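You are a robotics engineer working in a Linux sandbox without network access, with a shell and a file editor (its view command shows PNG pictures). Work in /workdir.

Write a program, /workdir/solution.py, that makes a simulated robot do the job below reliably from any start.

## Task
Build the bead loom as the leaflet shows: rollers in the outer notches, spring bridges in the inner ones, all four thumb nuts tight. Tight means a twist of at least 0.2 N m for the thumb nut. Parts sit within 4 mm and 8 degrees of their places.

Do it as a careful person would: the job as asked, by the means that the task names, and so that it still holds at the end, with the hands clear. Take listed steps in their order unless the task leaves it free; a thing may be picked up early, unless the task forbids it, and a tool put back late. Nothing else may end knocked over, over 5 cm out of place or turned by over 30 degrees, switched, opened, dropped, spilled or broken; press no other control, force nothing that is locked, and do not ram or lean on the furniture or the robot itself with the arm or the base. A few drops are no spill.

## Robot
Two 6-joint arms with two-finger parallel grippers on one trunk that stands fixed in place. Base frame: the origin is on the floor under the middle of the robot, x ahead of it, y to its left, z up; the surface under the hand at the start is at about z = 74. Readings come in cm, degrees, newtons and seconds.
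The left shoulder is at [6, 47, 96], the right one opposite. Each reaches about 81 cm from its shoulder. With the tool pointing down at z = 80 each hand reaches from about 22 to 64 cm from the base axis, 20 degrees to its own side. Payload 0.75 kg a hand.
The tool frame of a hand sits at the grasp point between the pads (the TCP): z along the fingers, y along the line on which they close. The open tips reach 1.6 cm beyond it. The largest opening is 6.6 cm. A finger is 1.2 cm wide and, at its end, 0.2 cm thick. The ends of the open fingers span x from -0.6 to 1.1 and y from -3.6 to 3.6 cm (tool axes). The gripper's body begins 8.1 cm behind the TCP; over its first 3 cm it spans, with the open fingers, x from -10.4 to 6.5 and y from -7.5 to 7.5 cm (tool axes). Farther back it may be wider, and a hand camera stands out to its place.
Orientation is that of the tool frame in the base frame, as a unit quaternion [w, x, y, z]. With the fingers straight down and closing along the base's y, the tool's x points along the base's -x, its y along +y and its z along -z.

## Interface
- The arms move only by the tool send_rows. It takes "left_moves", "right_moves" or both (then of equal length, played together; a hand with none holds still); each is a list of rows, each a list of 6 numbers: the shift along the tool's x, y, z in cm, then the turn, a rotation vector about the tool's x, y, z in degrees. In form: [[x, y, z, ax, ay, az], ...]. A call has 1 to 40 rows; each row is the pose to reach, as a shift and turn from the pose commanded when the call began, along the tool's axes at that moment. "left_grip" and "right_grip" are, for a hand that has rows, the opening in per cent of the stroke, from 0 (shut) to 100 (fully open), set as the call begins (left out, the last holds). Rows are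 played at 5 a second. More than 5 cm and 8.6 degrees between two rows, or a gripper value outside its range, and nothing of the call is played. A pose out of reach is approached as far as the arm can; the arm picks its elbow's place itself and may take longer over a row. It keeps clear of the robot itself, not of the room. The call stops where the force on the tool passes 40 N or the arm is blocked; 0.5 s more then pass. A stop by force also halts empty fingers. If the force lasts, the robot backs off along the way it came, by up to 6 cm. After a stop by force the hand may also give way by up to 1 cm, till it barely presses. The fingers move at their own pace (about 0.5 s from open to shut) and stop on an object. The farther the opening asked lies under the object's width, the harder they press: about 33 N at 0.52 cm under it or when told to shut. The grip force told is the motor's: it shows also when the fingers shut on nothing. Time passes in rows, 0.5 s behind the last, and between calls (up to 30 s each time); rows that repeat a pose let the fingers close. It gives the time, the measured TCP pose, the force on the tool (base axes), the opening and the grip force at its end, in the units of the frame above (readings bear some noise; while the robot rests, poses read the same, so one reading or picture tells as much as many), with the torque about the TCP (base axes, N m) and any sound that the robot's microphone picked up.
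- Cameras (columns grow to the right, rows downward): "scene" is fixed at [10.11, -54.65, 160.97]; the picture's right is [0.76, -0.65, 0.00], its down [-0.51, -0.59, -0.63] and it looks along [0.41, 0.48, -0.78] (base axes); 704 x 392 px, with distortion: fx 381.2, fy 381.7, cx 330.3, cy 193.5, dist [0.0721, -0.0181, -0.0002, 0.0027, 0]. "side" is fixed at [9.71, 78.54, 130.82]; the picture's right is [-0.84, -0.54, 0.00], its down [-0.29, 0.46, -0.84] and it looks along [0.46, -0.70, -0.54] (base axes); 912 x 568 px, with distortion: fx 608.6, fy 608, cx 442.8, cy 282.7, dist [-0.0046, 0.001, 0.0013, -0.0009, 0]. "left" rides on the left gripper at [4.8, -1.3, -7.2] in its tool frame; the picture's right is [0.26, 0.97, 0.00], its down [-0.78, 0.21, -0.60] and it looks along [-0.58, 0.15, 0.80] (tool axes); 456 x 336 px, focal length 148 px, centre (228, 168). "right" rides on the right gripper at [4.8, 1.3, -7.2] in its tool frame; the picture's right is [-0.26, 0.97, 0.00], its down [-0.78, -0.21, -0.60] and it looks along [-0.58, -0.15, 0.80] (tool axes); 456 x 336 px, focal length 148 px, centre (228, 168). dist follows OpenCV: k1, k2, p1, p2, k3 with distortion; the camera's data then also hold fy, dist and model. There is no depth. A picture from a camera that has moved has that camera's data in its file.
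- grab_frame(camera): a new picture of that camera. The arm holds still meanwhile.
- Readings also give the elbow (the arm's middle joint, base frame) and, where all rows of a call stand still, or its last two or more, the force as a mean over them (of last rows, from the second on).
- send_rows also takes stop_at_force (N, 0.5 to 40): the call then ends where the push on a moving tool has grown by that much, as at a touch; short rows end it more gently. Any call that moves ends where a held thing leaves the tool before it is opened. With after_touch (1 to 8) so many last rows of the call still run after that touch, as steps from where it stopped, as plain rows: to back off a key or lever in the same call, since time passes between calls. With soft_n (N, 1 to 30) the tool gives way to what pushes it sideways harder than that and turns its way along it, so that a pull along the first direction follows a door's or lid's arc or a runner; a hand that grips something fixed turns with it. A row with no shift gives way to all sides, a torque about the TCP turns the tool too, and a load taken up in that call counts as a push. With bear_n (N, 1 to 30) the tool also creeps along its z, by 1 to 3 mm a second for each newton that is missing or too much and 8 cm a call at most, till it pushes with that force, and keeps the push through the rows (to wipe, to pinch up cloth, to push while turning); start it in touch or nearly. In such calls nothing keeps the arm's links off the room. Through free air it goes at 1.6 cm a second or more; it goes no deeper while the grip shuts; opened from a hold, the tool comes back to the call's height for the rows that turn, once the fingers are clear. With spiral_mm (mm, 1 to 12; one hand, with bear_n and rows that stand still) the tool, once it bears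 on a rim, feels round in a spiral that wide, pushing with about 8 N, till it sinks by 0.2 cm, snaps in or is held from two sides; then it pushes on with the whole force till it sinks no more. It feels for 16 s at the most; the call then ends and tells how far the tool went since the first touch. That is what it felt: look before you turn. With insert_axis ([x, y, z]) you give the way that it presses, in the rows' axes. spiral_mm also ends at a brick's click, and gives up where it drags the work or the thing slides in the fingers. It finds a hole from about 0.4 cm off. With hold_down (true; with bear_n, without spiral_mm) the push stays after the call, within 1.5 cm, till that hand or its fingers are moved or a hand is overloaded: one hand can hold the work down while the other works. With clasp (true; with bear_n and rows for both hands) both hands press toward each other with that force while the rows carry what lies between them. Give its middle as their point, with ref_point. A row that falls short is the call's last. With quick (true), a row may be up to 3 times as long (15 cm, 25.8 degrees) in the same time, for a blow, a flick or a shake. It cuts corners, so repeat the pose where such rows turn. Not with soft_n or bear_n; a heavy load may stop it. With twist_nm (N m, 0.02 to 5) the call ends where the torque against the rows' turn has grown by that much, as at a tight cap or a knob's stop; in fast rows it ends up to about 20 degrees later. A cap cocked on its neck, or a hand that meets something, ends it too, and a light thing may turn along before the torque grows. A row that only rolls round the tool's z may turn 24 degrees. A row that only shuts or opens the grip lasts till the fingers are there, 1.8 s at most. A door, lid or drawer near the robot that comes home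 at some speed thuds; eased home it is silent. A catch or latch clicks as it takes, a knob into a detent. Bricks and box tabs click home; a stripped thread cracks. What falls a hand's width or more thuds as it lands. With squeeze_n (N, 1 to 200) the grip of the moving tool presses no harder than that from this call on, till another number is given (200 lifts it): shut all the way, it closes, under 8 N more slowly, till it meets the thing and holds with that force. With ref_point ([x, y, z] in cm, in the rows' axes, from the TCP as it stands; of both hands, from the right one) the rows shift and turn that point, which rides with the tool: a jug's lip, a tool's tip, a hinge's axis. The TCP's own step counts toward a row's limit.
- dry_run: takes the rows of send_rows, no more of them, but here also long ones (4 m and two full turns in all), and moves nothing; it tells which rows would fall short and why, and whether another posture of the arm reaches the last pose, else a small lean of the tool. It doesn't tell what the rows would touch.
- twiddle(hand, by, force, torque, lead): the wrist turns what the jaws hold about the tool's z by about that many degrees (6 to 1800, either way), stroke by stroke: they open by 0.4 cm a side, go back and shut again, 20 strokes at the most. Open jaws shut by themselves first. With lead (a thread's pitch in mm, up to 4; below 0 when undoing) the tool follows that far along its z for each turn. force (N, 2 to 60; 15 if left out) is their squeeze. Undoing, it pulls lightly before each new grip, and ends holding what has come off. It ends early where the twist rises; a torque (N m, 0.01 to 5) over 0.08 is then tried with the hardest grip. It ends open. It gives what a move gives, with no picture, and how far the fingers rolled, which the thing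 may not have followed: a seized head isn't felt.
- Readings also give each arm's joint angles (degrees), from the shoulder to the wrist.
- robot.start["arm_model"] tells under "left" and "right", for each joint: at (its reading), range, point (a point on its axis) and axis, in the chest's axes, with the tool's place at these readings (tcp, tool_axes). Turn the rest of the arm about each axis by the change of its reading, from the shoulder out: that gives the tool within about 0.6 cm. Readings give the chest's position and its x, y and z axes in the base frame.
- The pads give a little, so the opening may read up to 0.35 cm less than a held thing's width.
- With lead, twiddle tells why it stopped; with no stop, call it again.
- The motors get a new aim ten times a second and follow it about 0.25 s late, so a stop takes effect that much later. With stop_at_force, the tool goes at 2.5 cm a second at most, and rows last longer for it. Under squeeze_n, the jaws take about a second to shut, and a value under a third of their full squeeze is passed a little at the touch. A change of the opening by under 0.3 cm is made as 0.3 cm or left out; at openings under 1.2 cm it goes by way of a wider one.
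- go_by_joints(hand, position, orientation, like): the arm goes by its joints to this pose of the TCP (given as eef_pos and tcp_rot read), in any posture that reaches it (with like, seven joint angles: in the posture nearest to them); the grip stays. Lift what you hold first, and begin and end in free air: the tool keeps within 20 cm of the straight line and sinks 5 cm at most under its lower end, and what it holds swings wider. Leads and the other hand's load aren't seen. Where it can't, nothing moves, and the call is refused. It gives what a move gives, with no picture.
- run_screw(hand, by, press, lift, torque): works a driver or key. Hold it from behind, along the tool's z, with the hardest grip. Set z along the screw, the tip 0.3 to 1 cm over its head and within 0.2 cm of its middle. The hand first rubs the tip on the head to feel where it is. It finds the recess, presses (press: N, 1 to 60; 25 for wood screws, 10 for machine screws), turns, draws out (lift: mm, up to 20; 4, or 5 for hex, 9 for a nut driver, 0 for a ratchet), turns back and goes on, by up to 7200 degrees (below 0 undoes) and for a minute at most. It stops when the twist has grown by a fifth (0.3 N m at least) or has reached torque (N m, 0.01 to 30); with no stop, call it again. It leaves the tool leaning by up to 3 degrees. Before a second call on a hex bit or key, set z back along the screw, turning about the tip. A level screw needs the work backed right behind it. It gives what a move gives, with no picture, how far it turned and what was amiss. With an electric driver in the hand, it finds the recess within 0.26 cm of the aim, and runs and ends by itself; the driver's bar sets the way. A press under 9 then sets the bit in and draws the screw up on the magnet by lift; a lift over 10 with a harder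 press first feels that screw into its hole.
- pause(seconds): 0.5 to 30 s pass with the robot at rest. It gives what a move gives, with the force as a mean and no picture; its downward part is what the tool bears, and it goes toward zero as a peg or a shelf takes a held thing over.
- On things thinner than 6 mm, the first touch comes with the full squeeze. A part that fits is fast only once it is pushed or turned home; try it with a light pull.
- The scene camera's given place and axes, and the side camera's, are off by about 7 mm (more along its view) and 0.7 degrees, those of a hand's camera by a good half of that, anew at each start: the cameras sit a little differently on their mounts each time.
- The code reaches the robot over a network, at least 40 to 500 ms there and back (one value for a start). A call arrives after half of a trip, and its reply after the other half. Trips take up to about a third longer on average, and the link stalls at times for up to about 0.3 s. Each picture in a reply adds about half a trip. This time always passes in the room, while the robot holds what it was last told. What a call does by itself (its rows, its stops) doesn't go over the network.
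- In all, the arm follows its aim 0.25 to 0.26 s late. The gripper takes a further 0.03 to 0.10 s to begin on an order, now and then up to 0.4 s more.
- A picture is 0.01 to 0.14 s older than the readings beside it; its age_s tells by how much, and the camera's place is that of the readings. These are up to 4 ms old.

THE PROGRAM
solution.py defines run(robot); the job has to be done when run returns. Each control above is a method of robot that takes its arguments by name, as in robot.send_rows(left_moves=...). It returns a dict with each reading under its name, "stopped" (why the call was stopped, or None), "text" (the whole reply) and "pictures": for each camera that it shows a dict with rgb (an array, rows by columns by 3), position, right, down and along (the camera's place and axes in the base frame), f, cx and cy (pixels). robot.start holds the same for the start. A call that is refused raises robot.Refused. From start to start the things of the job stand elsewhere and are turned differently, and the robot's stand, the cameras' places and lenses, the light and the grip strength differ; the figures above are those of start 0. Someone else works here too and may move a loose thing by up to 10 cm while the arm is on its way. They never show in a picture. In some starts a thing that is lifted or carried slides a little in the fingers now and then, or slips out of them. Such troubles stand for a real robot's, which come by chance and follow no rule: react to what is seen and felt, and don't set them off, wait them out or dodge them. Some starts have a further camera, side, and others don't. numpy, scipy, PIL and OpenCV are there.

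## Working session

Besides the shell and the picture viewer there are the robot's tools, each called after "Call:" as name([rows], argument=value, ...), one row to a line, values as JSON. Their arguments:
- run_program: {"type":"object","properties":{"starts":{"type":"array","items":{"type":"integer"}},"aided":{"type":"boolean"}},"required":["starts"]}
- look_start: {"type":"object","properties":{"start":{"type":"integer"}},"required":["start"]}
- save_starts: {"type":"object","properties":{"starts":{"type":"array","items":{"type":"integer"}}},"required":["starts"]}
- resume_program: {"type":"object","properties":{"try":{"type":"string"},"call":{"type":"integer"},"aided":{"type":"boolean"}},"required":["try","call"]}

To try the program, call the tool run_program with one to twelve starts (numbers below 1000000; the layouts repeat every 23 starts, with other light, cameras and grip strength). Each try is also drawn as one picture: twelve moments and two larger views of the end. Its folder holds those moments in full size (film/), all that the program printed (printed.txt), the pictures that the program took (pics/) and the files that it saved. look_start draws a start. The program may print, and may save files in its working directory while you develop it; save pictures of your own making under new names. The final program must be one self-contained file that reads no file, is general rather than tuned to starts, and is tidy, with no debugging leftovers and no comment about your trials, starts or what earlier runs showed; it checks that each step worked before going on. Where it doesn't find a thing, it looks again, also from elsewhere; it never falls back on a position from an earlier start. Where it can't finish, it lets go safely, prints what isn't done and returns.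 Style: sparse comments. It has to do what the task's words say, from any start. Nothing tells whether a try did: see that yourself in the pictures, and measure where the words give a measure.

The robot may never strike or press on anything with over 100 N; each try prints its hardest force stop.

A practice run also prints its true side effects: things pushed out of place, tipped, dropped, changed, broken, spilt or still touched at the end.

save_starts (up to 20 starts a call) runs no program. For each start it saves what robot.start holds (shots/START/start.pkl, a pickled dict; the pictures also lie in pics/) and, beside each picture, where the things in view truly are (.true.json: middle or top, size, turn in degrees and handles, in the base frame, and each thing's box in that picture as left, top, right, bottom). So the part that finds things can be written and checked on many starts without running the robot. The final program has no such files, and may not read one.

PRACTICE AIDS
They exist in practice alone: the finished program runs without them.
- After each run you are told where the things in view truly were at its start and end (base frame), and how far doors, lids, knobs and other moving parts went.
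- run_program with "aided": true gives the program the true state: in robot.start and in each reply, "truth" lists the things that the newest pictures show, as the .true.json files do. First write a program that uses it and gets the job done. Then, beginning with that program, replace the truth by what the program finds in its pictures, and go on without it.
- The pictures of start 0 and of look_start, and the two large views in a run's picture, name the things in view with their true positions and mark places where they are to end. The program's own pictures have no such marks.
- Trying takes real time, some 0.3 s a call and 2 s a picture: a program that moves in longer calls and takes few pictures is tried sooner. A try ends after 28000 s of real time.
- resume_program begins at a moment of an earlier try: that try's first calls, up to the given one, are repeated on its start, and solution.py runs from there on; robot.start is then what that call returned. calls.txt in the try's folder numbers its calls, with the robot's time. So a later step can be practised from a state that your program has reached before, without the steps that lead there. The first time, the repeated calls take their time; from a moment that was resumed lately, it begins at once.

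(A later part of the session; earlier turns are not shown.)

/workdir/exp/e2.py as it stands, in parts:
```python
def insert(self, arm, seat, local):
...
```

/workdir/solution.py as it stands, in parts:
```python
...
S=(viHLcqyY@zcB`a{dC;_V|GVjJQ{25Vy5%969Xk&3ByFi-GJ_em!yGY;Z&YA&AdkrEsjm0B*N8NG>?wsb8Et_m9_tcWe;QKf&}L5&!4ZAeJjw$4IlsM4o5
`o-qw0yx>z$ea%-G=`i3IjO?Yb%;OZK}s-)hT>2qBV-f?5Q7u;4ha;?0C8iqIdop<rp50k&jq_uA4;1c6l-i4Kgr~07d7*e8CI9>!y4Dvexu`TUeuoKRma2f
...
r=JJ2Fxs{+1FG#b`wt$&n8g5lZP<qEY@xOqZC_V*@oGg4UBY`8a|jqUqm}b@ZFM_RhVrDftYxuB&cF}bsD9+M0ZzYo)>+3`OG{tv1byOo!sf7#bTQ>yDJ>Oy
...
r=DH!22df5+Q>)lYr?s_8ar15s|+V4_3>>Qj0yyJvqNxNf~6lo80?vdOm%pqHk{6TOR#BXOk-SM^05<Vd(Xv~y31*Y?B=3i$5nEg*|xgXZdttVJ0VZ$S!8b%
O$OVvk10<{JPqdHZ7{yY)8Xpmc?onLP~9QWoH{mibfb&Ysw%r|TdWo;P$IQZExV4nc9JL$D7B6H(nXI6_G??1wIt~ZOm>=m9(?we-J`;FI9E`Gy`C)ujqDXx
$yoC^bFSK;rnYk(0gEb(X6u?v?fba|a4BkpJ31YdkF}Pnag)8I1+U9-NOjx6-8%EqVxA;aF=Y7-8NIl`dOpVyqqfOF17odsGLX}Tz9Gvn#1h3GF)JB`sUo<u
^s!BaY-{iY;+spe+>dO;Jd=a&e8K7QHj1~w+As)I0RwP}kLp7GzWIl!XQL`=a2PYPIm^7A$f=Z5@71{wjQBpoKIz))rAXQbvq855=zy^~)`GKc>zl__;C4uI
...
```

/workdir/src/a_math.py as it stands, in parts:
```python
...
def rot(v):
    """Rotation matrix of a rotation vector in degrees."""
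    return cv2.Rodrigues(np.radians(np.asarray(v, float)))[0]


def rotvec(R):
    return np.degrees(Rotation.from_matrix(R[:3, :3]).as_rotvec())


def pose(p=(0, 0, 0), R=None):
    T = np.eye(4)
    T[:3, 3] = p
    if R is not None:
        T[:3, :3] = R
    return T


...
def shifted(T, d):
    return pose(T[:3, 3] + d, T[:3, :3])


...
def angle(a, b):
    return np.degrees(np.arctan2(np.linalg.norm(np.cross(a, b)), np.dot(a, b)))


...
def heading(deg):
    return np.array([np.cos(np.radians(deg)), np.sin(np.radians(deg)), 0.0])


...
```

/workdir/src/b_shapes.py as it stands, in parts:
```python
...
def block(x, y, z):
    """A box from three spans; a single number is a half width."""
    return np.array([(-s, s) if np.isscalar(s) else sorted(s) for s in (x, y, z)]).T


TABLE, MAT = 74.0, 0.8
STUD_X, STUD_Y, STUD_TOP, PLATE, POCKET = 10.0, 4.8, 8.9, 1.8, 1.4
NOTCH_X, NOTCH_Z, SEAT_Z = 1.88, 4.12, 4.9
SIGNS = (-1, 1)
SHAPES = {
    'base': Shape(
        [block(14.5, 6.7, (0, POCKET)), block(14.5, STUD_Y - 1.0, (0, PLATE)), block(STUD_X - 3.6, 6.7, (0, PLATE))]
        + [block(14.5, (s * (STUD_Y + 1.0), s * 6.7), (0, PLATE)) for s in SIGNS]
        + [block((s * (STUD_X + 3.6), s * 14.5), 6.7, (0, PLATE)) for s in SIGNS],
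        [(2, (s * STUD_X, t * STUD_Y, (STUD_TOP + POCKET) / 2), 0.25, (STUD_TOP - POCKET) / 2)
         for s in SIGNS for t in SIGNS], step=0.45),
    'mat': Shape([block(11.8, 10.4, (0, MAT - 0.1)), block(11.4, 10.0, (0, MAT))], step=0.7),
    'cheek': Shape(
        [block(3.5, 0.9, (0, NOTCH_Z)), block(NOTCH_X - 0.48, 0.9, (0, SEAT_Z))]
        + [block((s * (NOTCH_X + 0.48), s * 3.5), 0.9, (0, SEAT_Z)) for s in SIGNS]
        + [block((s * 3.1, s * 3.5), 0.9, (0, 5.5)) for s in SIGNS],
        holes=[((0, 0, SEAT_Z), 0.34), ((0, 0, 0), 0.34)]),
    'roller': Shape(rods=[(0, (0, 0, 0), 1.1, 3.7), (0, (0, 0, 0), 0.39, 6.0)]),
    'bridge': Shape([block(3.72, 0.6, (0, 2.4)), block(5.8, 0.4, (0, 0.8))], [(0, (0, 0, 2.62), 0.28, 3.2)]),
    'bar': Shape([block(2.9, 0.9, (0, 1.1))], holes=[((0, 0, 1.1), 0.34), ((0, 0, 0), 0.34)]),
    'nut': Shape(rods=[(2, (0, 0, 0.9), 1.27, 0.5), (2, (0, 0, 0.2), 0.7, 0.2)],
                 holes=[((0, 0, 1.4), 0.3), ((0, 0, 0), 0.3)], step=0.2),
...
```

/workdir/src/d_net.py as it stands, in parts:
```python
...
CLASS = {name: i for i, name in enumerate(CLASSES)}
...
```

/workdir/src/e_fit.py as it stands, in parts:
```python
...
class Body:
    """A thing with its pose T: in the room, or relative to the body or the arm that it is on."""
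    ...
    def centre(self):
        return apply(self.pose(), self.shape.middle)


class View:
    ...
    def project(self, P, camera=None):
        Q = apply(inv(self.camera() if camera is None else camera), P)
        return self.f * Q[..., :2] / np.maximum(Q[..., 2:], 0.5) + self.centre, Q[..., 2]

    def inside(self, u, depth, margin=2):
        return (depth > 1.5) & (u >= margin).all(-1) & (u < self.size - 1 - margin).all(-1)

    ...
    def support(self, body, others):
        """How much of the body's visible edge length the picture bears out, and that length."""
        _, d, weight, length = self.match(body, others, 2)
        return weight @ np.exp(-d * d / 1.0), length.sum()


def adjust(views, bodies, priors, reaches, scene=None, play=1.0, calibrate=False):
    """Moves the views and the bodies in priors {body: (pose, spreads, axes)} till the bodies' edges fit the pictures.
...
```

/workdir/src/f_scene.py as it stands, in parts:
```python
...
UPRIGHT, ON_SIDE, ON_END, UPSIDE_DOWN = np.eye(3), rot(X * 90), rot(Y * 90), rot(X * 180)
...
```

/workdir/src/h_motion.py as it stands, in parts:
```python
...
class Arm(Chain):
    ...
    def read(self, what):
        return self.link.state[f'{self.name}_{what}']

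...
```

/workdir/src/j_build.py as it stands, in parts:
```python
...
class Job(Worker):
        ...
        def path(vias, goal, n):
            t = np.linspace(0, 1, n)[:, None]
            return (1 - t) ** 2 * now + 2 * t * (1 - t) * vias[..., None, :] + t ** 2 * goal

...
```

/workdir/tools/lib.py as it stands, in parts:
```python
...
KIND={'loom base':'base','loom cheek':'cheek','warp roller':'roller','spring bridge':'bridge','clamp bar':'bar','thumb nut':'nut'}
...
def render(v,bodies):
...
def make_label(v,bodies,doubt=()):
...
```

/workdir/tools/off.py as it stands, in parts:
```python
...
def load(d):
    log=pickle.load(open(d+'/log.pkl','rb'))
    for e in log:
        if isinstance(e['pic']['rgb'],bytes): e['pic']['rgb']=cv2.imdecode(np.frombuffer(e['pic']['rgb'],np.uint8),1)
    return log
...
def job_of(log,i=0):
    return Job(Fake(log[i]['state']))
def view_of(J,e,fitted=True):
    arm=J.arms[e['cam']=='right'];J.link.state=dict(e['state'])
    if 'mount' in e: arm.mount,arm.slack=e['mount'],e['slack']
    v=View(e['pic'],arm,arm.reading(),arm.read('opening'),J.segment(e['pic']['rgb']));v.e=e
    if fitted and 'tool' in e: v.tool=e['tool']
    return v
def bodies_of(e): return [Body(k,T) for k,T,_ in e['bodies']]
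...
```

```bash
cd /workdir && python3 - <<'E'
import re
p='src/b_shapes.py';s=open(p).read()
s=s.replace("10.0, 4.8, 8.9, 1.8, 1.4","10.0, 4.8, 8.9, 1.95, 1.5").replace("1.88, 4.12, 4.9","1.85, 4.15, 4.97")
s=s.replace("NOTCH_X - 0.48","NOTCH_X - 0.52").replace("NOTCH_X + 0.48","NOTCH_X + 0.52").replace("s * 3.1, s * 3.5","s * 3.07, s * 3.5")
s=s.replace("[block(11.8, 10.4, (0, MAT - 0.1)), block(11.4, 10.0, (0, MAT))]","[block(11.8, 10.3, (0, 0.5)), block(11.4, 10.1, (0, MAT))]")
s=s.replace("block(3.72, 0.6, (0, 2.4))","block(3.7, 0.6, (0, 2.4))").replace("(0, (0, 0, 2.62), 0.28, 3.2)","(0, (0, 0, 2.57), 0.33, 3.15)")
s=s.replace("[(2, (0, 0, 0.9), 1.27, 0.5), (2, (0, 0, 0.2), 0.7, 0.2)]","[(2, (0, 0, 0.93), 1.25, 0.47), (2, (0, 0, 0.23), 0.7, 0.23)]")
open(p,'w').write(s)
E
sed -n 92,122p src/b_shapes.py; cat tools/dims2.py; cat runs/012_start21/printed.txt | tail -40 | cut -c1-250; grep -n "SEATED\|TROUBLE" runs/012_start*/dev.txt | cut -c1-200
```

```text
def block(x, y, z):
    """A box from three spans; a single number is a half width."""
    return np.array([(-s, s) if np.isscalar(s) else sorted(s) for s in (x, y, z)]).T


TABLE, MAT = 74.0, 0.8
STUD_X, STUD_Y, STUD_TOP, PLATE, POCKET = 10.0, 4.8, 8.9, 1.95, 1.5
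NOTCH_X, NOTCH_Z, SEAT_Z = 1.85, 4.15, 4.97
SIGNS = (-1, 1)

SHAPES = {
    'base': Shape(
        [block(14.5, 6.7, (0, POCKET)), block(14.5, STUD_Y - 1.0, (0, PLATE)), block(STUD_X - 3.6, 6.7, (0, PLATE))]
        + [block(14.5, (s * (STUD_Y + 1.0), s * 6.7), (0, PLATE)) for s in SIGNS]
        + [block((s * (STUD_X + 3.6), s * 14.5), 6.7, (0, PLATE)) for s in SIGNS],
        [(2, (s * STUD_X, t * STUD_Y, (STUD_TOP + POCKET) / 2), 0.25, (STUD_TOP - POCKET) / 2)
         for s in SIGNS for t in SIGNS], step=0.45),
    'mat': Shape([block(11.8, 10.3, (0, 0.5)), block(11.4, 10.1, (0, MAT))], step=0.7),
    'cheek': Shape(
        [block(3.5, 0.9, (0, NOTCH_Z)), block(NOTCH_X - 0.52, 0.9, (0, SEAT_Z))]
        + [block((s * (NOTCH_X + 0.52), s * 3.5), 0.9, (0, SEAT_Z)) for s in SIGNS]
        + [block((s * 3.07, s * 3.5), 0.9, (0, 5.5)) for s in SIGNS],
        holes=[((0, 0, SEAT_Z), 0.34), ((0, 0, 0), 0.34)]),
    'roller': Shape(rods=[(0, (0, 0, 0), 1.1, 3.7), (0, (0, 0, 0), 0.39, 6.0)]),
    'bridge': Shape([block(3.7, 0.6, (0, 2.4)), block(5.8, 0.4, (0, 0.8))], [(0, (0, 0, 2.57), 0.33, 3.15)]),
    'bar': Shape([block(2.9, 0.9, (0, 1.1))], holes=[((0, 0, 1.1), 0.34), ((0, 0, 0), 0.34)]),
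    'nut': Shape(rods=[(2, (0, 0, 0.93), 1.25, 0.47), (2, (0, 0, 0.23), 0.7, 0.23)],
                 holes=[((0, 0, 1.4), 0.3), ((0, 0, 0), 0.3)], step=0.2),
}
from off import *
from multiprocessing import Pool
cv2.setNumThreads(1)
P0=dict(plate=2.0,px=3.6,py=1.0,nx=1.88,nw=.48,horn=3.1,nz=4.15,seat=5.0,rb=3.7,ra=.39,bb=3.72,bt=2.4,bw=.6,tw=.4,sr=.28,sl=3.2,sx=10.,sy=4.8,stud=.25,mx=11.8,my=10.4,mz=.7,fx=11.4,fy=10.,nr=1.27,cr=.7,ch=.4,nh=.3,hole=.34)
def shapes(p):
    g=type('p',(),p);PO=1.5
    return {'base':Shape([block(14.5,6.7,(0,PO)),block(14.5,g.sy-g.py,(0,g.plate)),block(g.sx-g.px,6.7,(0,g.plate))]+[block(14.5,(s*(g.sy+g.py),s*6.7),(0,g.plate)) for s in SIGNS]+[block((s*(g.sx+g.px),s*14.5),6.7,(0,g.plate)) for s in SIGNS],[(2,(s*g.sx,t*g.sy,(8.9+PO)/2),g.stud,(8.9-PO)/2) for s in SIGNS for t in SIGNS],step=.45),
    'mat':Shape([block(g.mx,g.my,(0,g.mz)),block(g.fx,g.fy,(0,.8))],step=.7),
    'cheek':Shape([block(3.5,.9,(0,g.nz)),block(g.nx-g.nw,.9,(0,g.seat))]+[block((s*(g.nx+g.nw),s*3.5),.9,(0,g.seat)) for s in SIGNS]+[block((s*g.horn,s*3.5),.9,(0,5.5)) for s in SIGNS],holes=[((0,0,g.seat),g.hole),((0,0,0),g.hole)]),
    'roller':Shape(rods=[(0,(0,0,0),1.1,g.rb),(0,(0,0,0),g.ra,6.)]),
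    'bridge':Shape([block(g.bb,g.bw,(0,g.bt)),block(5.8,g.tw,(0,.8))],[(0,(0,0,2.9-g.sr),g.sr,g.sl)]),
    'bar':Shape([block(2.9,.9,(0,1.1))],holes=[((0,0,1.1),g.hole),((0,0,0),g.hole)]),
    'nut':Shape(rods=[(2,(0,0,.7+g.ch/2),g.nr,.7-g.ch/2),(2,(0,0,g.ch/2),g.cr,g.ch/2)],holes=[((0,0,1.4),g.nh),((0,0,0),g.nh)],step=.2)}
KINDS=dict(base='plate px py sx sy stud',mat='mx my mz fx fy',cheek='nx nw horn nz seat hole',roller='rb ra',bridge='bb bt bw tw sr sl',nut='nr cr ch nh')
V=[]
for d,last in(('012_start21',420),('012_start9',380),('012_start1',200),('012_start4',300)):
    log=load('../runs/'+d)
    for e in [e for e in log if e.get('bodies') and e['n']<last+(d=='012_start21')*250 and (not e.get('survey') or e['n']%5==0)]:
        J=job_of(log);J.segment=V[0][2] if V else J.segment;v=view_of(J,e);v.prob=v.prob.astype(np.float16);V.append((v,e,J.segment))
def task(a):
    kind,name=a;out=[];vals=P0[name]+np.array([-2,-1,0,1,2])*(.1 if kind in('base','mat') and name!='stud' else .06)
    cand=[(v,i,np.linalg.norm(Body(k,T).centre()-v.camera()[:3,3])) for v,e,_ in V for i,(k,T,st) in enumerate(e['bodies']) if k==kind and v.inside(*v.project(Body(k,T).centre()),30)]
    cand=sorted(cand,key=lambda c:c[2]);cand=cand[:90:3] if kind not in('base','mat') else cand[::max(1,len(cand)//30)]
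    for val in vals:
        SHAPES.update(shapes({**P0,name:val}));tot=0
        for v,i,_ in cand:
            keep=v.prob;v.prob=keep.astype('f');B=bodies_of(v.e);b=B[i]
            adjust([v],[b],{b:(b.T,[.4,.4,.4,3,3,3],np.eye(3))},[3,2,2],B,play=0);_,d,w,l=v.match(b,B,2);tot+=w@np.exp(-d*d/.4)/(l.sum()+5);v.prob=keep
        out.append(tot/len(cand))
    out=np.array(out);print(kind,name,vals,(1000*(out-out.max())).round(),'%.2f'%out.max(),flush=True)
with Pool(2) as P: P.map(task,[(k,n) for k,ns in KINDS.items() for n in ns.split()],1)
seated ccccrrbbbbbbnnnn cpu 78
runs/012_start1/dev.txt:13:[123 237s] SEATED cheek [-0.03  0.   -0.04  1.88  1.67 -0.06] [131. 169.] truth (array([-0.08,  0.05,  0.05]), 0.0, 0)
runs/012_start1/dev.txt:23:[150 278s] SEATED cheek [ 0.09 -0.03  0.02 -0.27 -2.56 -0.25] [166. 195.] truth (array([-0.04,  0.05,  0.05]), 0.0, 0)
runs/012_start1/dev.txt:38:[176 326s] SEATED cheek [-0.02 -0.   -0.06  1.44  1.32  0.12] [144. 186.] truth (array([ 0.04, -0.15,  0.05]), 0.0, 0)
runs/012_start1/dev.txt:50:[205 373s] SEATED cheek [ 0.11 -0.04  0.07  0.06 -1.68 -1.69] [161. 223.] truth (array([-0.02, -0.05,  0.45]), -1.0, 1)
runs/012_start1/dev.txt:60:[226 407s] SEATED roller [ 0.02  0.01 -0.04 -0.08 -1.67  0.27] [ 80. 117.] truth (array([0.03, 0.12, 0.29]), 2.0, 44)
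runs/012_start1/dev.txt:70:[248 439s] SEATED roller [ 0.02  0.03 -0.09 -0.02 -0.46 -0.22] [ 81. 108.] truth (array([-0.03,  0.18,  0.09]), 0.0, 135)
runs/012_start1/dev.txt:81:[274 478s] SEATED bridge [-0.06  0.07  0.12 -3.14  0.43 -0.79] [ 60. 202.] truth (array([ 1.  , -0.22, -0.26]), 1.0, 90)
runs/012_start1/dev.txt:92:[298 513s] SEATED bridge [ 0.08 -0.04 -0.08  0.01 -1.08  0.28] [147. 200.] truth (array([ 0.02, -0.22,  0.14]), 1.0, 0)
runs/012_start1/dev.txt:103:[320 549s] SEATED bar [-0.02  0.03  0.06 -0.76 -0.11  0.56] [74. 86.] truth (array([-0.06, -0.02,  0.15]), 1.0, 0)
runs/012_start1/dev.txt:118:[346 603s] SEATED bar [-0.01 -0.02  0.11 -0.44 -0.24  2.35] [44. 78.] truth (array([-0.06, -0.03,  0.15]), 6.0, 0)
runs/012_start1/dev.txt:129:[370 643s] SEATED bar [ 0.01 -0.03  0.3   2.17 -0.1   1.24] [77. 90.] truth (array([-0.03, -0.08,  0.25]), 1.0, 1)
runs/012_start1/dev.txt:136:[390 686s] TROUBLE the bar does not look as it should
runs/012_start1/dev.txt:138:[430 757s] TROUBLE no loose bar is in sight
runs/012_start1/dev.txt:140:[468 829s] TROUBLE no loose bar is in sight
runs/012_start1/dev.txt:142:[506 901s] TROUBLE no loose bar is in sight
runs/012_start1/dev.txt:144:[544 973s] TROUBLE no loose bar is in sight
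runs/012_start1/dev.txt:146:[582 1044s] TROUBLE no loose bar is in sight
runs/012_start21/dev.txt:14:[118 221s] SEATED cheek [ 0.02  0.03  0.03  1.03 -0.69 -0.31] [65. 88.] truth (array([-0.06,  0.05,  0.05]), 0.0, 0)
runs/012_start21/dev.txt:24:[143 254s] SEATED cheek [ 0.06 -0.01 -0.07  1.53 -1.72  0.01] [117. 153.] truth (array([-0.03,  0.15,  0.05]), 0.0, 0)
runs/012_start21/dev.txt:34:[166 290s] SEATED cheek [-0.06 -0.03 -0.02 -1.26  1.64 -0.59] [142. 168.] truth (array([-0.08,  0.05,  0.05]), -1.0, 0)
runs/012_start21/dev.txt:44:[192 332s] SEATED cheek [-0.    0.01 -0.05 -0.89  0.94 -0.28] [152. 180.] truth (array([-0.04,  0.05,  0.05]), 0.0, 0)
runs/012_start21/dev.txt:54:[213 361s] SEATED roller [-0.06  0.01  0.01  0.03  1.17 -0.18] [ 82. 107.] truth (array([-0.03,  0.08,  0.09]), 0.0, 15)
runs/012_start21/dev.txt:64:[235 391s] SEATED roller [-0.15 -0.   -0.05  0.01  0.42 -0.28] [ 72. 110.] truth (array([-0.08,  0.31,  0.09]), 0.0, 15)
runs/012_start21/dev.txt:74:[260 423s] SEATED bridge [ 0.06 -0.02 -0.01 -0.56 -2.24  0.16] [139. 183.] truth (array([ 0.02, -0.08,  0.14]), 0.0, 0)
runs/012_start21/dev.txt:85:[285 459s] SEATED bridge [ 0.11 -0.06  0.07  1.37  0.39 -0.95] [123. 179.] truth (array([-0.11, -0.12,  0.14]), 0.0, 0)
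runs/012_start21/dev.txt:100:[311 499s] SEATED bar [ 0.03  0.    0.32 -1.78 -1.01  1.11] [56. 85.] truth (array([-0.03,  0.05,  1.45]), 1.0, 12)
runs/012_start21/dev.txt:110:[334 534s] SEATED bar [-0.07  0.    0.01 -0.81 -0.29  0.26] [65. 86.] truth (array([-0.07,  0.15,  0.15]), 0.0, 0)
runs/012_start21/dev.txt:121:[359 571s] SEATED bar [ 0.04 -0.02  0.13 -0.19 -0.58  1.12] [49. 84.] truth (array([-0.04, -0.05,  1.45]), -1.0, 12)
runs/012_start21/dev.txt:136:[383 602s] SEATED bar [ 0.01  0.   -0.01  1.81 -0.86 -0.41] [76. 84.] truth (array([-0.07, -0.05,  0.15]), 0.0, 0)
runs/012_start21/dev.txt:164:[421 686s] SEATED nut [ 0.04  0.   -0.02  0.04  0.02  0.  ] [19. 49.] truth (array([-2.85,  5.99, -7.4 ]), -10.0, 180)
runs/012_start21/dev.txt:189:[455 756s] SEATED nut [-0.08  0.   -0.08  0.54  0.28  0.  ] [23. 41.] truth (array([-12.41,  -5.27,  -6.6 ]), 42.0, 0)
runs/012_start21/dev.txt:192:[466 779s] TROUBLE the fingers do not get down
runs/012_start21/dev.txt:250:[636 1056s] SEATED nut [ 0.06  0.14  0.2  -0.87  0.24 -0.01] [40. 46.] truth (array([-0.06, -0.03,  0.8 ]), 31.0, 0)
runs/012_start21/dev.txt:276:[679 1198s] SEATED nut [0.02 0.01 0.14 0.4  0.37 0.  ] [35. 48.] truth (array([-0.03, -0.08,  0.7 ]), -31.0, 0)
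runs/012_start4/dev.txt:14:[119 241s] SEATED cheek [-0.05 -0.04  0.04 -1.12  1.46  0.06] [148. 173.] truth (array([-0.06, -0.05,  0.05]), 0.0, 0)
runs/012_start4/dev.txt:24:[145 283s] SEATED cheek [ 0.02  0.05  0.06  0.83 -0.27  0.76] [ 90. 111.] truth (array([ 0.02, -0.05,  0.05]), 0.0, 0)
runs/012_start4/dev.txt:34:[171 320s] SEATED cheek [ 0.04  0.04 -0.01  0.84 -0.15  0.02] [130. 164.] truth (array([0.06, 0.05, 0.05]), 0.0, 0)
runs/012_start4/dev.txt:39:[184 343s] TROUBLE the cheek has slipped out
runs/012_start4/dev.txt:54:[253 471s] SEATED cheek [-0.03 -0.   -0.03 -0.97  0.89  0.08] [165. 185.] truth (array([ 0.07, -0.05,  0.05]), 0.0, 0)
runs/012_start4/dev.txt:64:[278 506s] SEATED roller [ 0.1   0.02 -0.04 -0.03  0.59 -0.03] [ 86. 105.] truth (array([-0.07,  0.09,  0.19]), 0.0, 4)
runs/012_start4/dev.txt:74:[299 538s] SEATED roller [ 0.05 -0.02 -0.05 -0.02  0.64 -0.34] [ 77. 106.] truth (array([0.08, 0.21, 0.09]), 0.0, 15)
runs/012_start4/dev.txt:85:[322 576s] SEATED bridge [ 0.16  0.   -0.12 -1.33  0.8   1.16] [130. 194.] truth (array([0.1 , 0.31, 0.64]), 1.0, 9)
runs/012_start4/dev.txt:86:[322 576s] TROUBLE no loose bridge is in sight
runs/012_start4/dev.txt:88:[361 647s] TROUBLE no loose bridge is in sight
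runs/012_start4/dev.txt:90:[399 723s] TROUBLE no loose bridge is in sight
runs/012_start4/dev.txt:92:[437 799s] TROUBLE there is no way to take a bridge
runs/012_start4/dev.txt:94:[475 875s] TROUBLE no loose bridge is in sight
runs/012_start9/dev.txt:13:[121 242s] SEATED cheek [-0.08 -0.07  0.11 -0.65  0.77 -0.96] [151. 186.] truth (array([-0.04, -0.03,  0.05]), 0.0, 0)
runs/012_start9/dev.txt:23:[148 287s] SEATED cheek [-0.02 -0.06  0.04 -1.06  0.29 -0.73] [154. 193.] truth (array([-0.04, -0.01,  0.05]), 0.0, 0)
runs/012_start9/dev.txt:33:[176 332s] SEATED cheek [-0.02 -0.01 -0.05  1.76  1.16  0.39] [145. 177.] truth (array([0.04, 0.01, 0.05]), 0.0, 0)
runs/012_start9/dev.txt:43:[198 374s] SEATED cheek [ 0.19  0.08  0.02  0.42 -4.51  0.28] [106. 139.] truth (array([-0.07, -0.07,  0.05]), 0.0, 0)
runs/012_start9/dev.txt:53:[221 411s] SEATED roller [-0.04 -0.   -0.02 -0.02  0.55 -0.69] [ 88. 112.] truth (array([-0.06, -0.02,  0.09]), 0.0, 15)
runs/012_start9/dev.txt:55:[224 418s] TROUBLE the roller is no longer where it was
runs/012_start9/dev.txt:66:[287 535s] SEATED roller [-0.06 -0.02 -0.04 -0.01  0.16 -0.29] [ 76. 114.] truth (array([ 0.06, -0.08,  0.19]), 0.0, 24)
runs/012_start9/dev.txt:76:[308 568s] SEATED bridge [ 0.05 -0.04 -0.25  0.82 -1.46  0.  ] [147. 190.] truth (array([-0.1 ,  0.08,  0.14]), 0.0, 0)
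runs/012_start9/dev.txt:87:[333 607s] SEATED bridge [ 0.12  0.03 -0.02 -0.07  0.1  -0.38] [143. 184.] truth (array([0.02, 0.12, 0.14]), 0.0, 0)
runs/012_start9/dev.txt:98:[357 647s] SEATED bar [-0.    0.03  0.39  0.32  0.13  0.11] [70. 85.] truth (array([-0.13,  0.08,  0.55]), 0.0, 0)
runs/012_start9/dev.txt:113:[382 706s] SEATED bar [-0.09  0.11  0.13 -2.49 -0.19 -2.08] [43. 90.] truth (array([ 0.82, -0.33,  2.15]), 0.0, 50)
runs/012_start9/dev.txt:127:[406 747s] SEATED bar [ 0.02  0.01  0.06  0.03 -0.08 -0.76] [82. 92.] truth (array([-0.13,  0.09,  0.15]), 0.0, 0)
runs/012_start9/dev.txt:138:[428 789s] SEATED bar [ 0.07  0.05  0.08  1.61  3.96 -0.89] [43. 94.] truth (array([-0.06,  0.03,  1.45]), -1.0, 12)
runs/012_start9/dev.txt:165:[467 968s] SEATED nut [-0.06 -0.   -0.02 -0.27 -0.72  0.  ] [17. 44.] truth (array([ 1.4 , -0.57, -0.9 ]), -13.0, 2)
runs/012_start9/dev.txt:187:[503 1044s] SEATED nut [ 0.16  0.04  0.28 -0.33  0.55  0.  ] [36. 45.] truth (array([-0.01,  0.09,  0.8 ]), -17.0, 0)
runs/012_start9/dev.txt:208:[532 1283s] SEATED nut [ 0.02  0.    0.09 -0.06 -0.22  0.  ] [44. 54.] truth (array([-18.3 ,  -0.85,  -0.9 ]), -12.0, 2)
runs/012_start9/dev.txt:232:[567 1701s] TROUBLE the base is not where it was
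```

```bash
cd /workdir && python3 - <<'E'
import sys;sys.path.insert(0,'tools')
import pickle
log=pickle.load(open('runs/012_start21/log.pkl','rb'))
e=[e for e in log if e['n']>330][1]
print(e['n'],e.keys())
for t in e['truth']: print({k:v for k,v in t.items() if k not in('box',)})
print(len(log), sum('bodies' in e for e in log))
E
cat tools/common.py; ls start0/pics; cat runs/012_start21/calls.txt | sed -n 380,400p | cut -c1-200
```

```text
337 dict_keys(['n', 'cam', 'pic', 'truth', 'state', 'tool', 'mount', 'slack', 'bodies'])
{'name': 'loom base', 'centre': [35.3, -4.1, 78.4], 'size': [29.0, 13.4, 8.9], 'yaw': 88.0, 'tilt': 0, 'foot_top_z': [74.0, 82.9]}
{'name': 'warp roller', 'centre': [35.5, 7.7, 80.0], 'size': [2.2, 12.0, 2.2], 'yaw': 88.0, 'tilt': 15, 'foot_top_z': [78.7, 81.4]}
{'name': 'spring bridge', 'centre': [35.7, 3.9, 81.1], 'size': [1.2, 11.6, 2.9], 'yaw': -92.0, 'tilt': 0, 'foot_top_z': [79.7, 82.6]}
{'name': 'loom cheek', 'centre': [40.4, 5.7, 78.2], 'size': [7.0, 1.8, 5.5], 'yaw': -92.0, 'tilt': 0, 'foot_top_z': [75.5, 81.0]}
{'name': 'clamp bar', 'centre': [30.7, 6.0, 81.0], 'size': [5.8, 1.8, 1.1], 'yaw': -92.0, 'tilt': 0, 'foot_top_z': [80.5, 81.6]}
{'name': 'loom cheek', 'centre': [30.8, 6.0, 78.2], 'size': [7.0, 1.8, 5.5], 'yaw': -92.0, 'tilt': 0, 'foot_top_z': [75.5, 81.0]}
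{'name': 'clamp bar', 'centre': [40.4, 5.7, 82.3], 'size': [5.8, 1.8, 1.1], 'yaw': 89.0, 'tilt': 12, 'foot_top_z': [81.2, 83.4]}
{'name': 'warp roller', 'centre': [34.8, -15.9, 80.0], 'size': [2.2, 12.0, 2.2], 'yaw': -92.0, 'tilt': 15, 'foot_top_z': [78.7, 81.4]}
{'name': 'spring bridge', 'centre': [35.1, -12.2, 81.1], 'size': [1.2, 11.6, 2.9], 'yaw': -92.0, 'tilt': 0, 'foot_top_z': [79.7, 82.6]}
{'name': 'loom cheek', 'centre': [30.1, -13.9, 78.2], 'size': [7.0, 1.8, 5.5], 'yaw': -92.0, 'tilt': 0, 'foot_top_z': [75.5, 81.0]}
{'name': 'clamp bar', 'centre': [46.3, -30.3, 75.3], 'size': [5.8, 1.8, 1.1], 'yaw': -90.0, 'tilt': 0, 'foot_top_z': [74.8, 75.9]}
{'name': 'loom cheek', 'centre': [39.7, -14.3, 78.2], 'size': [7.0, 1.8, 5.5], 'yaw': 88.0, 'tilt': 0, 'foot_top_z': [75.5, 81.0]}
{'name': 'clamp bar', 'centre': [40.8, -30.3, 75.3], 'size': [5.8, 1.8, 1.1], 'yaw': -90.0, 'tilt': 0, 'foot_top_z': [74.8, 75.9]}
{'name': 'thumb nut', 'centre': [32.4, 15.5, 75.2], 'size': [2.6, 2.6, 1.4], 'yaw': 150.0, 'tilt': 48, 'foot_top_z': [73.4, 76.9]}
{'name': 'thumb nut', 'centre': [43.6, 30.1, 75.5], 'size': [2.6, 2.6, 1.4], 'yaw': 122.0, 'tilt': 0, 'foot_top_z': [74.8, 76.2]}
{'name': 'thumb nut', 'centre': [34.6, -25.7, 75.5], 'size': [2.6, 2.6, 1.4], 'yaw': -141.0, 'tilt': 0, 'foot_top_z': [74.8, 76.2]}
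190 190
import pickle, json, numpy as np, cv2, glob, os
def start(n): return pickle.load(open(f'/workdir/shots/{n}/start.pkl','rb'))
def truth(n):
    out=[]
    for f in sorted(glob.glob(f'/workdir/shots/{n}/pics/*.true.json')):
        for t in json.load(open(f))['things']:
            if not any(t['name']==o['name'] and t['centre']==o['centre'] for o in out): out.append(t)
    return out
def save(name,rgb,s=1,interp=cv2.INTER_CUBIC):
    if s!=1: rgb=cv2.resize(rgb,None,fx=s,fy=s,interpolation=interp)
    cv2.imwrite(f'/workdir/view/{name}.png',rgb[...,::-1] if rgb.ndim==3 else rgb)
def proj(p,P):
    P=np.atleast_2d(np.asarray(P,float))-np.asarray(p['position'])
    x,y,z=P@p['right'],P@p['down'],P@p['along']
    x,y=x/z,y/z
    if 'dist' in p:
        k1,k2,p1,p2,k3=p['dist'];r=x*x+y*y;g=1+k1*r+k2*r*r+k3*r**3
        x,y=x*g+2*p1*x*y+p2*(r+2*x*x),y*g+p1*(r+2*y*y)+2*p2*x*y
    return np.stack([p['f']*x+p['cx'],p.get('fy',p['f'])*y+p['cy']],-1)
000_left.json
000_left.png
000_right.json
000_right.png
000_scene.json
000_scene.png
000_side.json
000_side.png
380 599.7 s send_rows
381 601.4 s send_rows
382 602.4 s send_rows
383 602.5 s grab_frame
384 608.2 s send_rows
385 610.6 s send_rows
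386 610.7 s grab_frame
387 612.4 s send_rows
388 613.4 s send_rows
389 615.3 s send_rows
390 616.3 s send_rows
391 617.9 s send_rows
392 618.1 s grab_frame
393 623.2 s send_rows
394 624.0 s send_rows
395 624.2 s grab_frame
396 625.3 s send_rows
397 626.3 s send_rows
398 627.1 s send_rows
399 628.0 s send_rows
400 630.0 s send_rows
```

View /workdir/runs/012_start21/film.png

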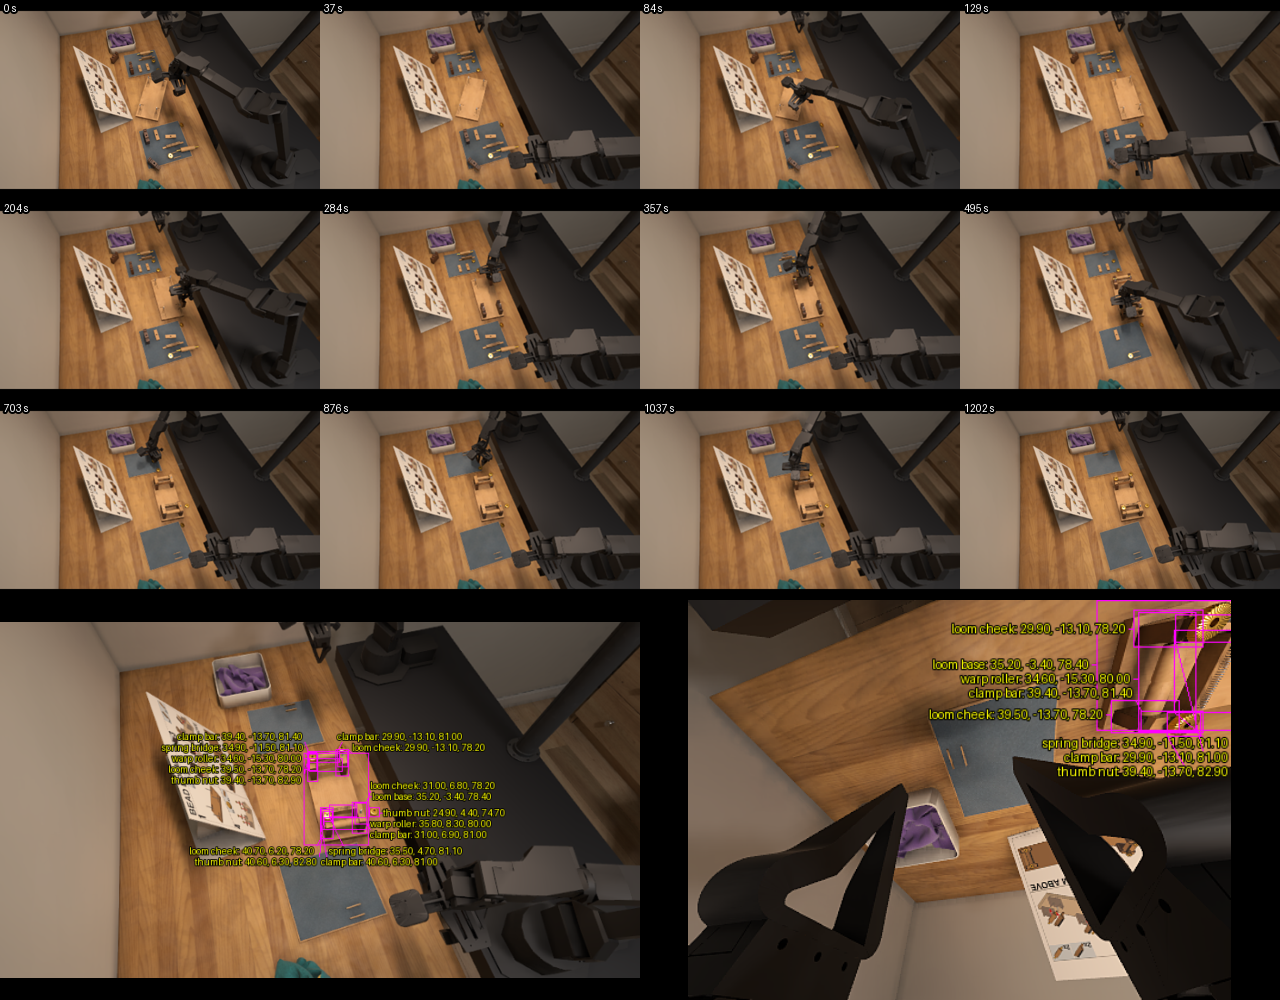

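```bash
cd /workdir && cat > tools/label2.py <<'E'
"""labels from dev logs of aided runs: believed bodies checked against the truth"""
from off import *
def truth_hyps(t):
    k=KIND[t['name']];S=SHAPES[k];R=rot(Z*(t['yaw']+(90 if k in('roller','bridge') else 0)));tl=t['tilt']
    if k=='roller' or tl<=1: Rs=[R]
    elif k=='nut': Rs=[rot(heading(a)*tl) for a in range(0,360,30)] if tl<179 else [UPSIDE_DOWN]
    else: Rs=[rot(heading(a+t['yaw'])*tl)@R for a in range(0,360,45)]
    return k,[pose(np.array(t['centre'])-R@S.middle,R) for R in Rs]
def label_view(v,e):
    B=bodies_of(e);st=[s for _,_,s in e['bodies']];tr=[t for t in e['truth'] if t['name'] in KIND];doubt=[];out=B[:3];pri={};q=[]
    tb=[t for t in tr if t['name']=='loom base'];d=np.zeros(3)
    if tb:
        d=(B[0].centre()-tb[0]['centre'])*[1,1,0]
        if np.linalg.norm(d)>1.3 or abs((rotvec(B[0].T)[2]-tb[0]['yaw']+90)%180-90)>3: return None
    left=[t for t in tr if t['name']!='loom base']
    for b,s in zip(B[3:],st[3:]):
        c=[t for t in left if KIND[t['name']]==b.kind];t=min(c,key=lambda t:np.linalg.norm(b.centre()-d-t['centre'])) if c else None
        dist=np.linalg.norm(b.centre()-d-t['centre']) if t else 99
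        tl=angle(b.T[:3,2],Z);tl=min(tl,180-tl) if b.kind=='bar' else tl;tt=t and (min(t['tilt'],180-t['tilt']) if b.kind=='bar' else t['tilt'])
        if dist<(.45 if s=='seat' else .9) and (b.kind=='roller' or abs(tl-tt)<8):
            left.remove(t);out.append(b)
            if s!='held':
                if s=='seat': b.T=shifted(b.T,(t['centre']+d-b.centre())*[.6,.6,1])
                pri[b]=(b.T,[.1,.1,.06,1.5,1.5,2.5],np.eye(3))
        elif dist>2.5 and b.kind=='nut' and len(e['truth'])>=16: out.append(b);q.append(b)
        elif dist>2.5 and not v.inside(*v.project(b.centre()),-30): out.append(b)
    if pri: adjust([v],list(pri),pri,[3,2,2],out,play=0)
    for t in left:
        k,H=truth_hyps(t);res=[]
        for T in sorted(H,key=lambda T:-v.support(Body(k,shifted(T,d)),out)[0])[:2]:
            b=Body(k,shifted(T,d));adjust([v],[b],{b:(b.T,[.2,.2,.1,2,2,2],np.eye(3))},[4,3,2],out,play=0);f,l=v.support(b,out);res.append((f/(l+3),b))
        s,b=max(res,key=lambda r:r[0])
        if s>.6: out.append(b)
        else: doubt.append((np.array(t['centre'])+d,SHAPES[k].radius+.4))
    for b in q:
        f,l=v.support(b,out)
        if f<.55*l: out.remove(b);doubt.append((b.centre(),2.2))
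    f,l=v.support(B[0],out)
    if f<.4*l-10: return None
    lab=make_label(v,out,doubt);idx,_=render(v,out);free=(idx<0)&(lab!=10)
    lf=v.prob[CLASS['leaflet']];lab[free&(lf>.1)]=255;lab[free&(lf>.7)]=3
    if sum(b.kind=='nut' for b in out)<4: lab[cv2.dilate((v.prob[CLASS['nut']]>.3).astype(np.uint8),np.ones((5,5))).astype(bool)&(lab!=9)&(lab!=10)]=255
    return lab
def job(d):
    log=load(d);J=job_of(log);ims=[];labs=[];last=None
    for e in log:
        if not e.get('bodies') or not e.get('truth'): continue
        if e.get('survey') and rng.random()<float(os.environ.get('DROP',.5)): continue
        lab=label_view(view_of(J,e),e)
        if lab is not None: ims.append(e['pic']['rgb']);labs.append(lab)
    np.savez_compressed('/workdir/data/'+os.path.basename(d)+'.npz',rgb=np.array(ims),lab=np.array(labs));print(d,len(log),len(ims),flush=True)
rng=np.random.default_rng(0)
if __name__=='__main__':
    from multiprocessing import Pool
    cv2.setNumThreads(1)
    with Pool(2) as P: P.map(job,sys.argv[1:],1)
E
cd tools && time python3 label2.py ../runs/012_start21 ../runs/012_start9 ../runs/012_start1 ../runs/012_start4; cat showlab.py
```

```text
../runs/012_start9 183 134
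../runs/012_start21 190 154
../runs/012_start4 184 119
../runs/012_start1 207 143
from lib import *
rng=np.random.default_rng(int(sys.argv[1]));fs=sys.argv[2:];ims=[]
for f in rng.choice(fs,12,replace=len(fs)<12):
    d=np.load(f);i=rng.integers(len(d['rgb']));ims.append(show_label(d['rgb'][i],d['lab'][i]))
save('lab',mosaic(ims,4))
real	2m5.837s
user	3m56.860s
sys	0m4.811s
```

```bash
cd /workdir/tools && python3 showlab.py 1 ../data/012_start21.npz ../data/012_start9.npz ../data/012_start1.npz ../data/012_start4.npz
```

```text
(no output)
```

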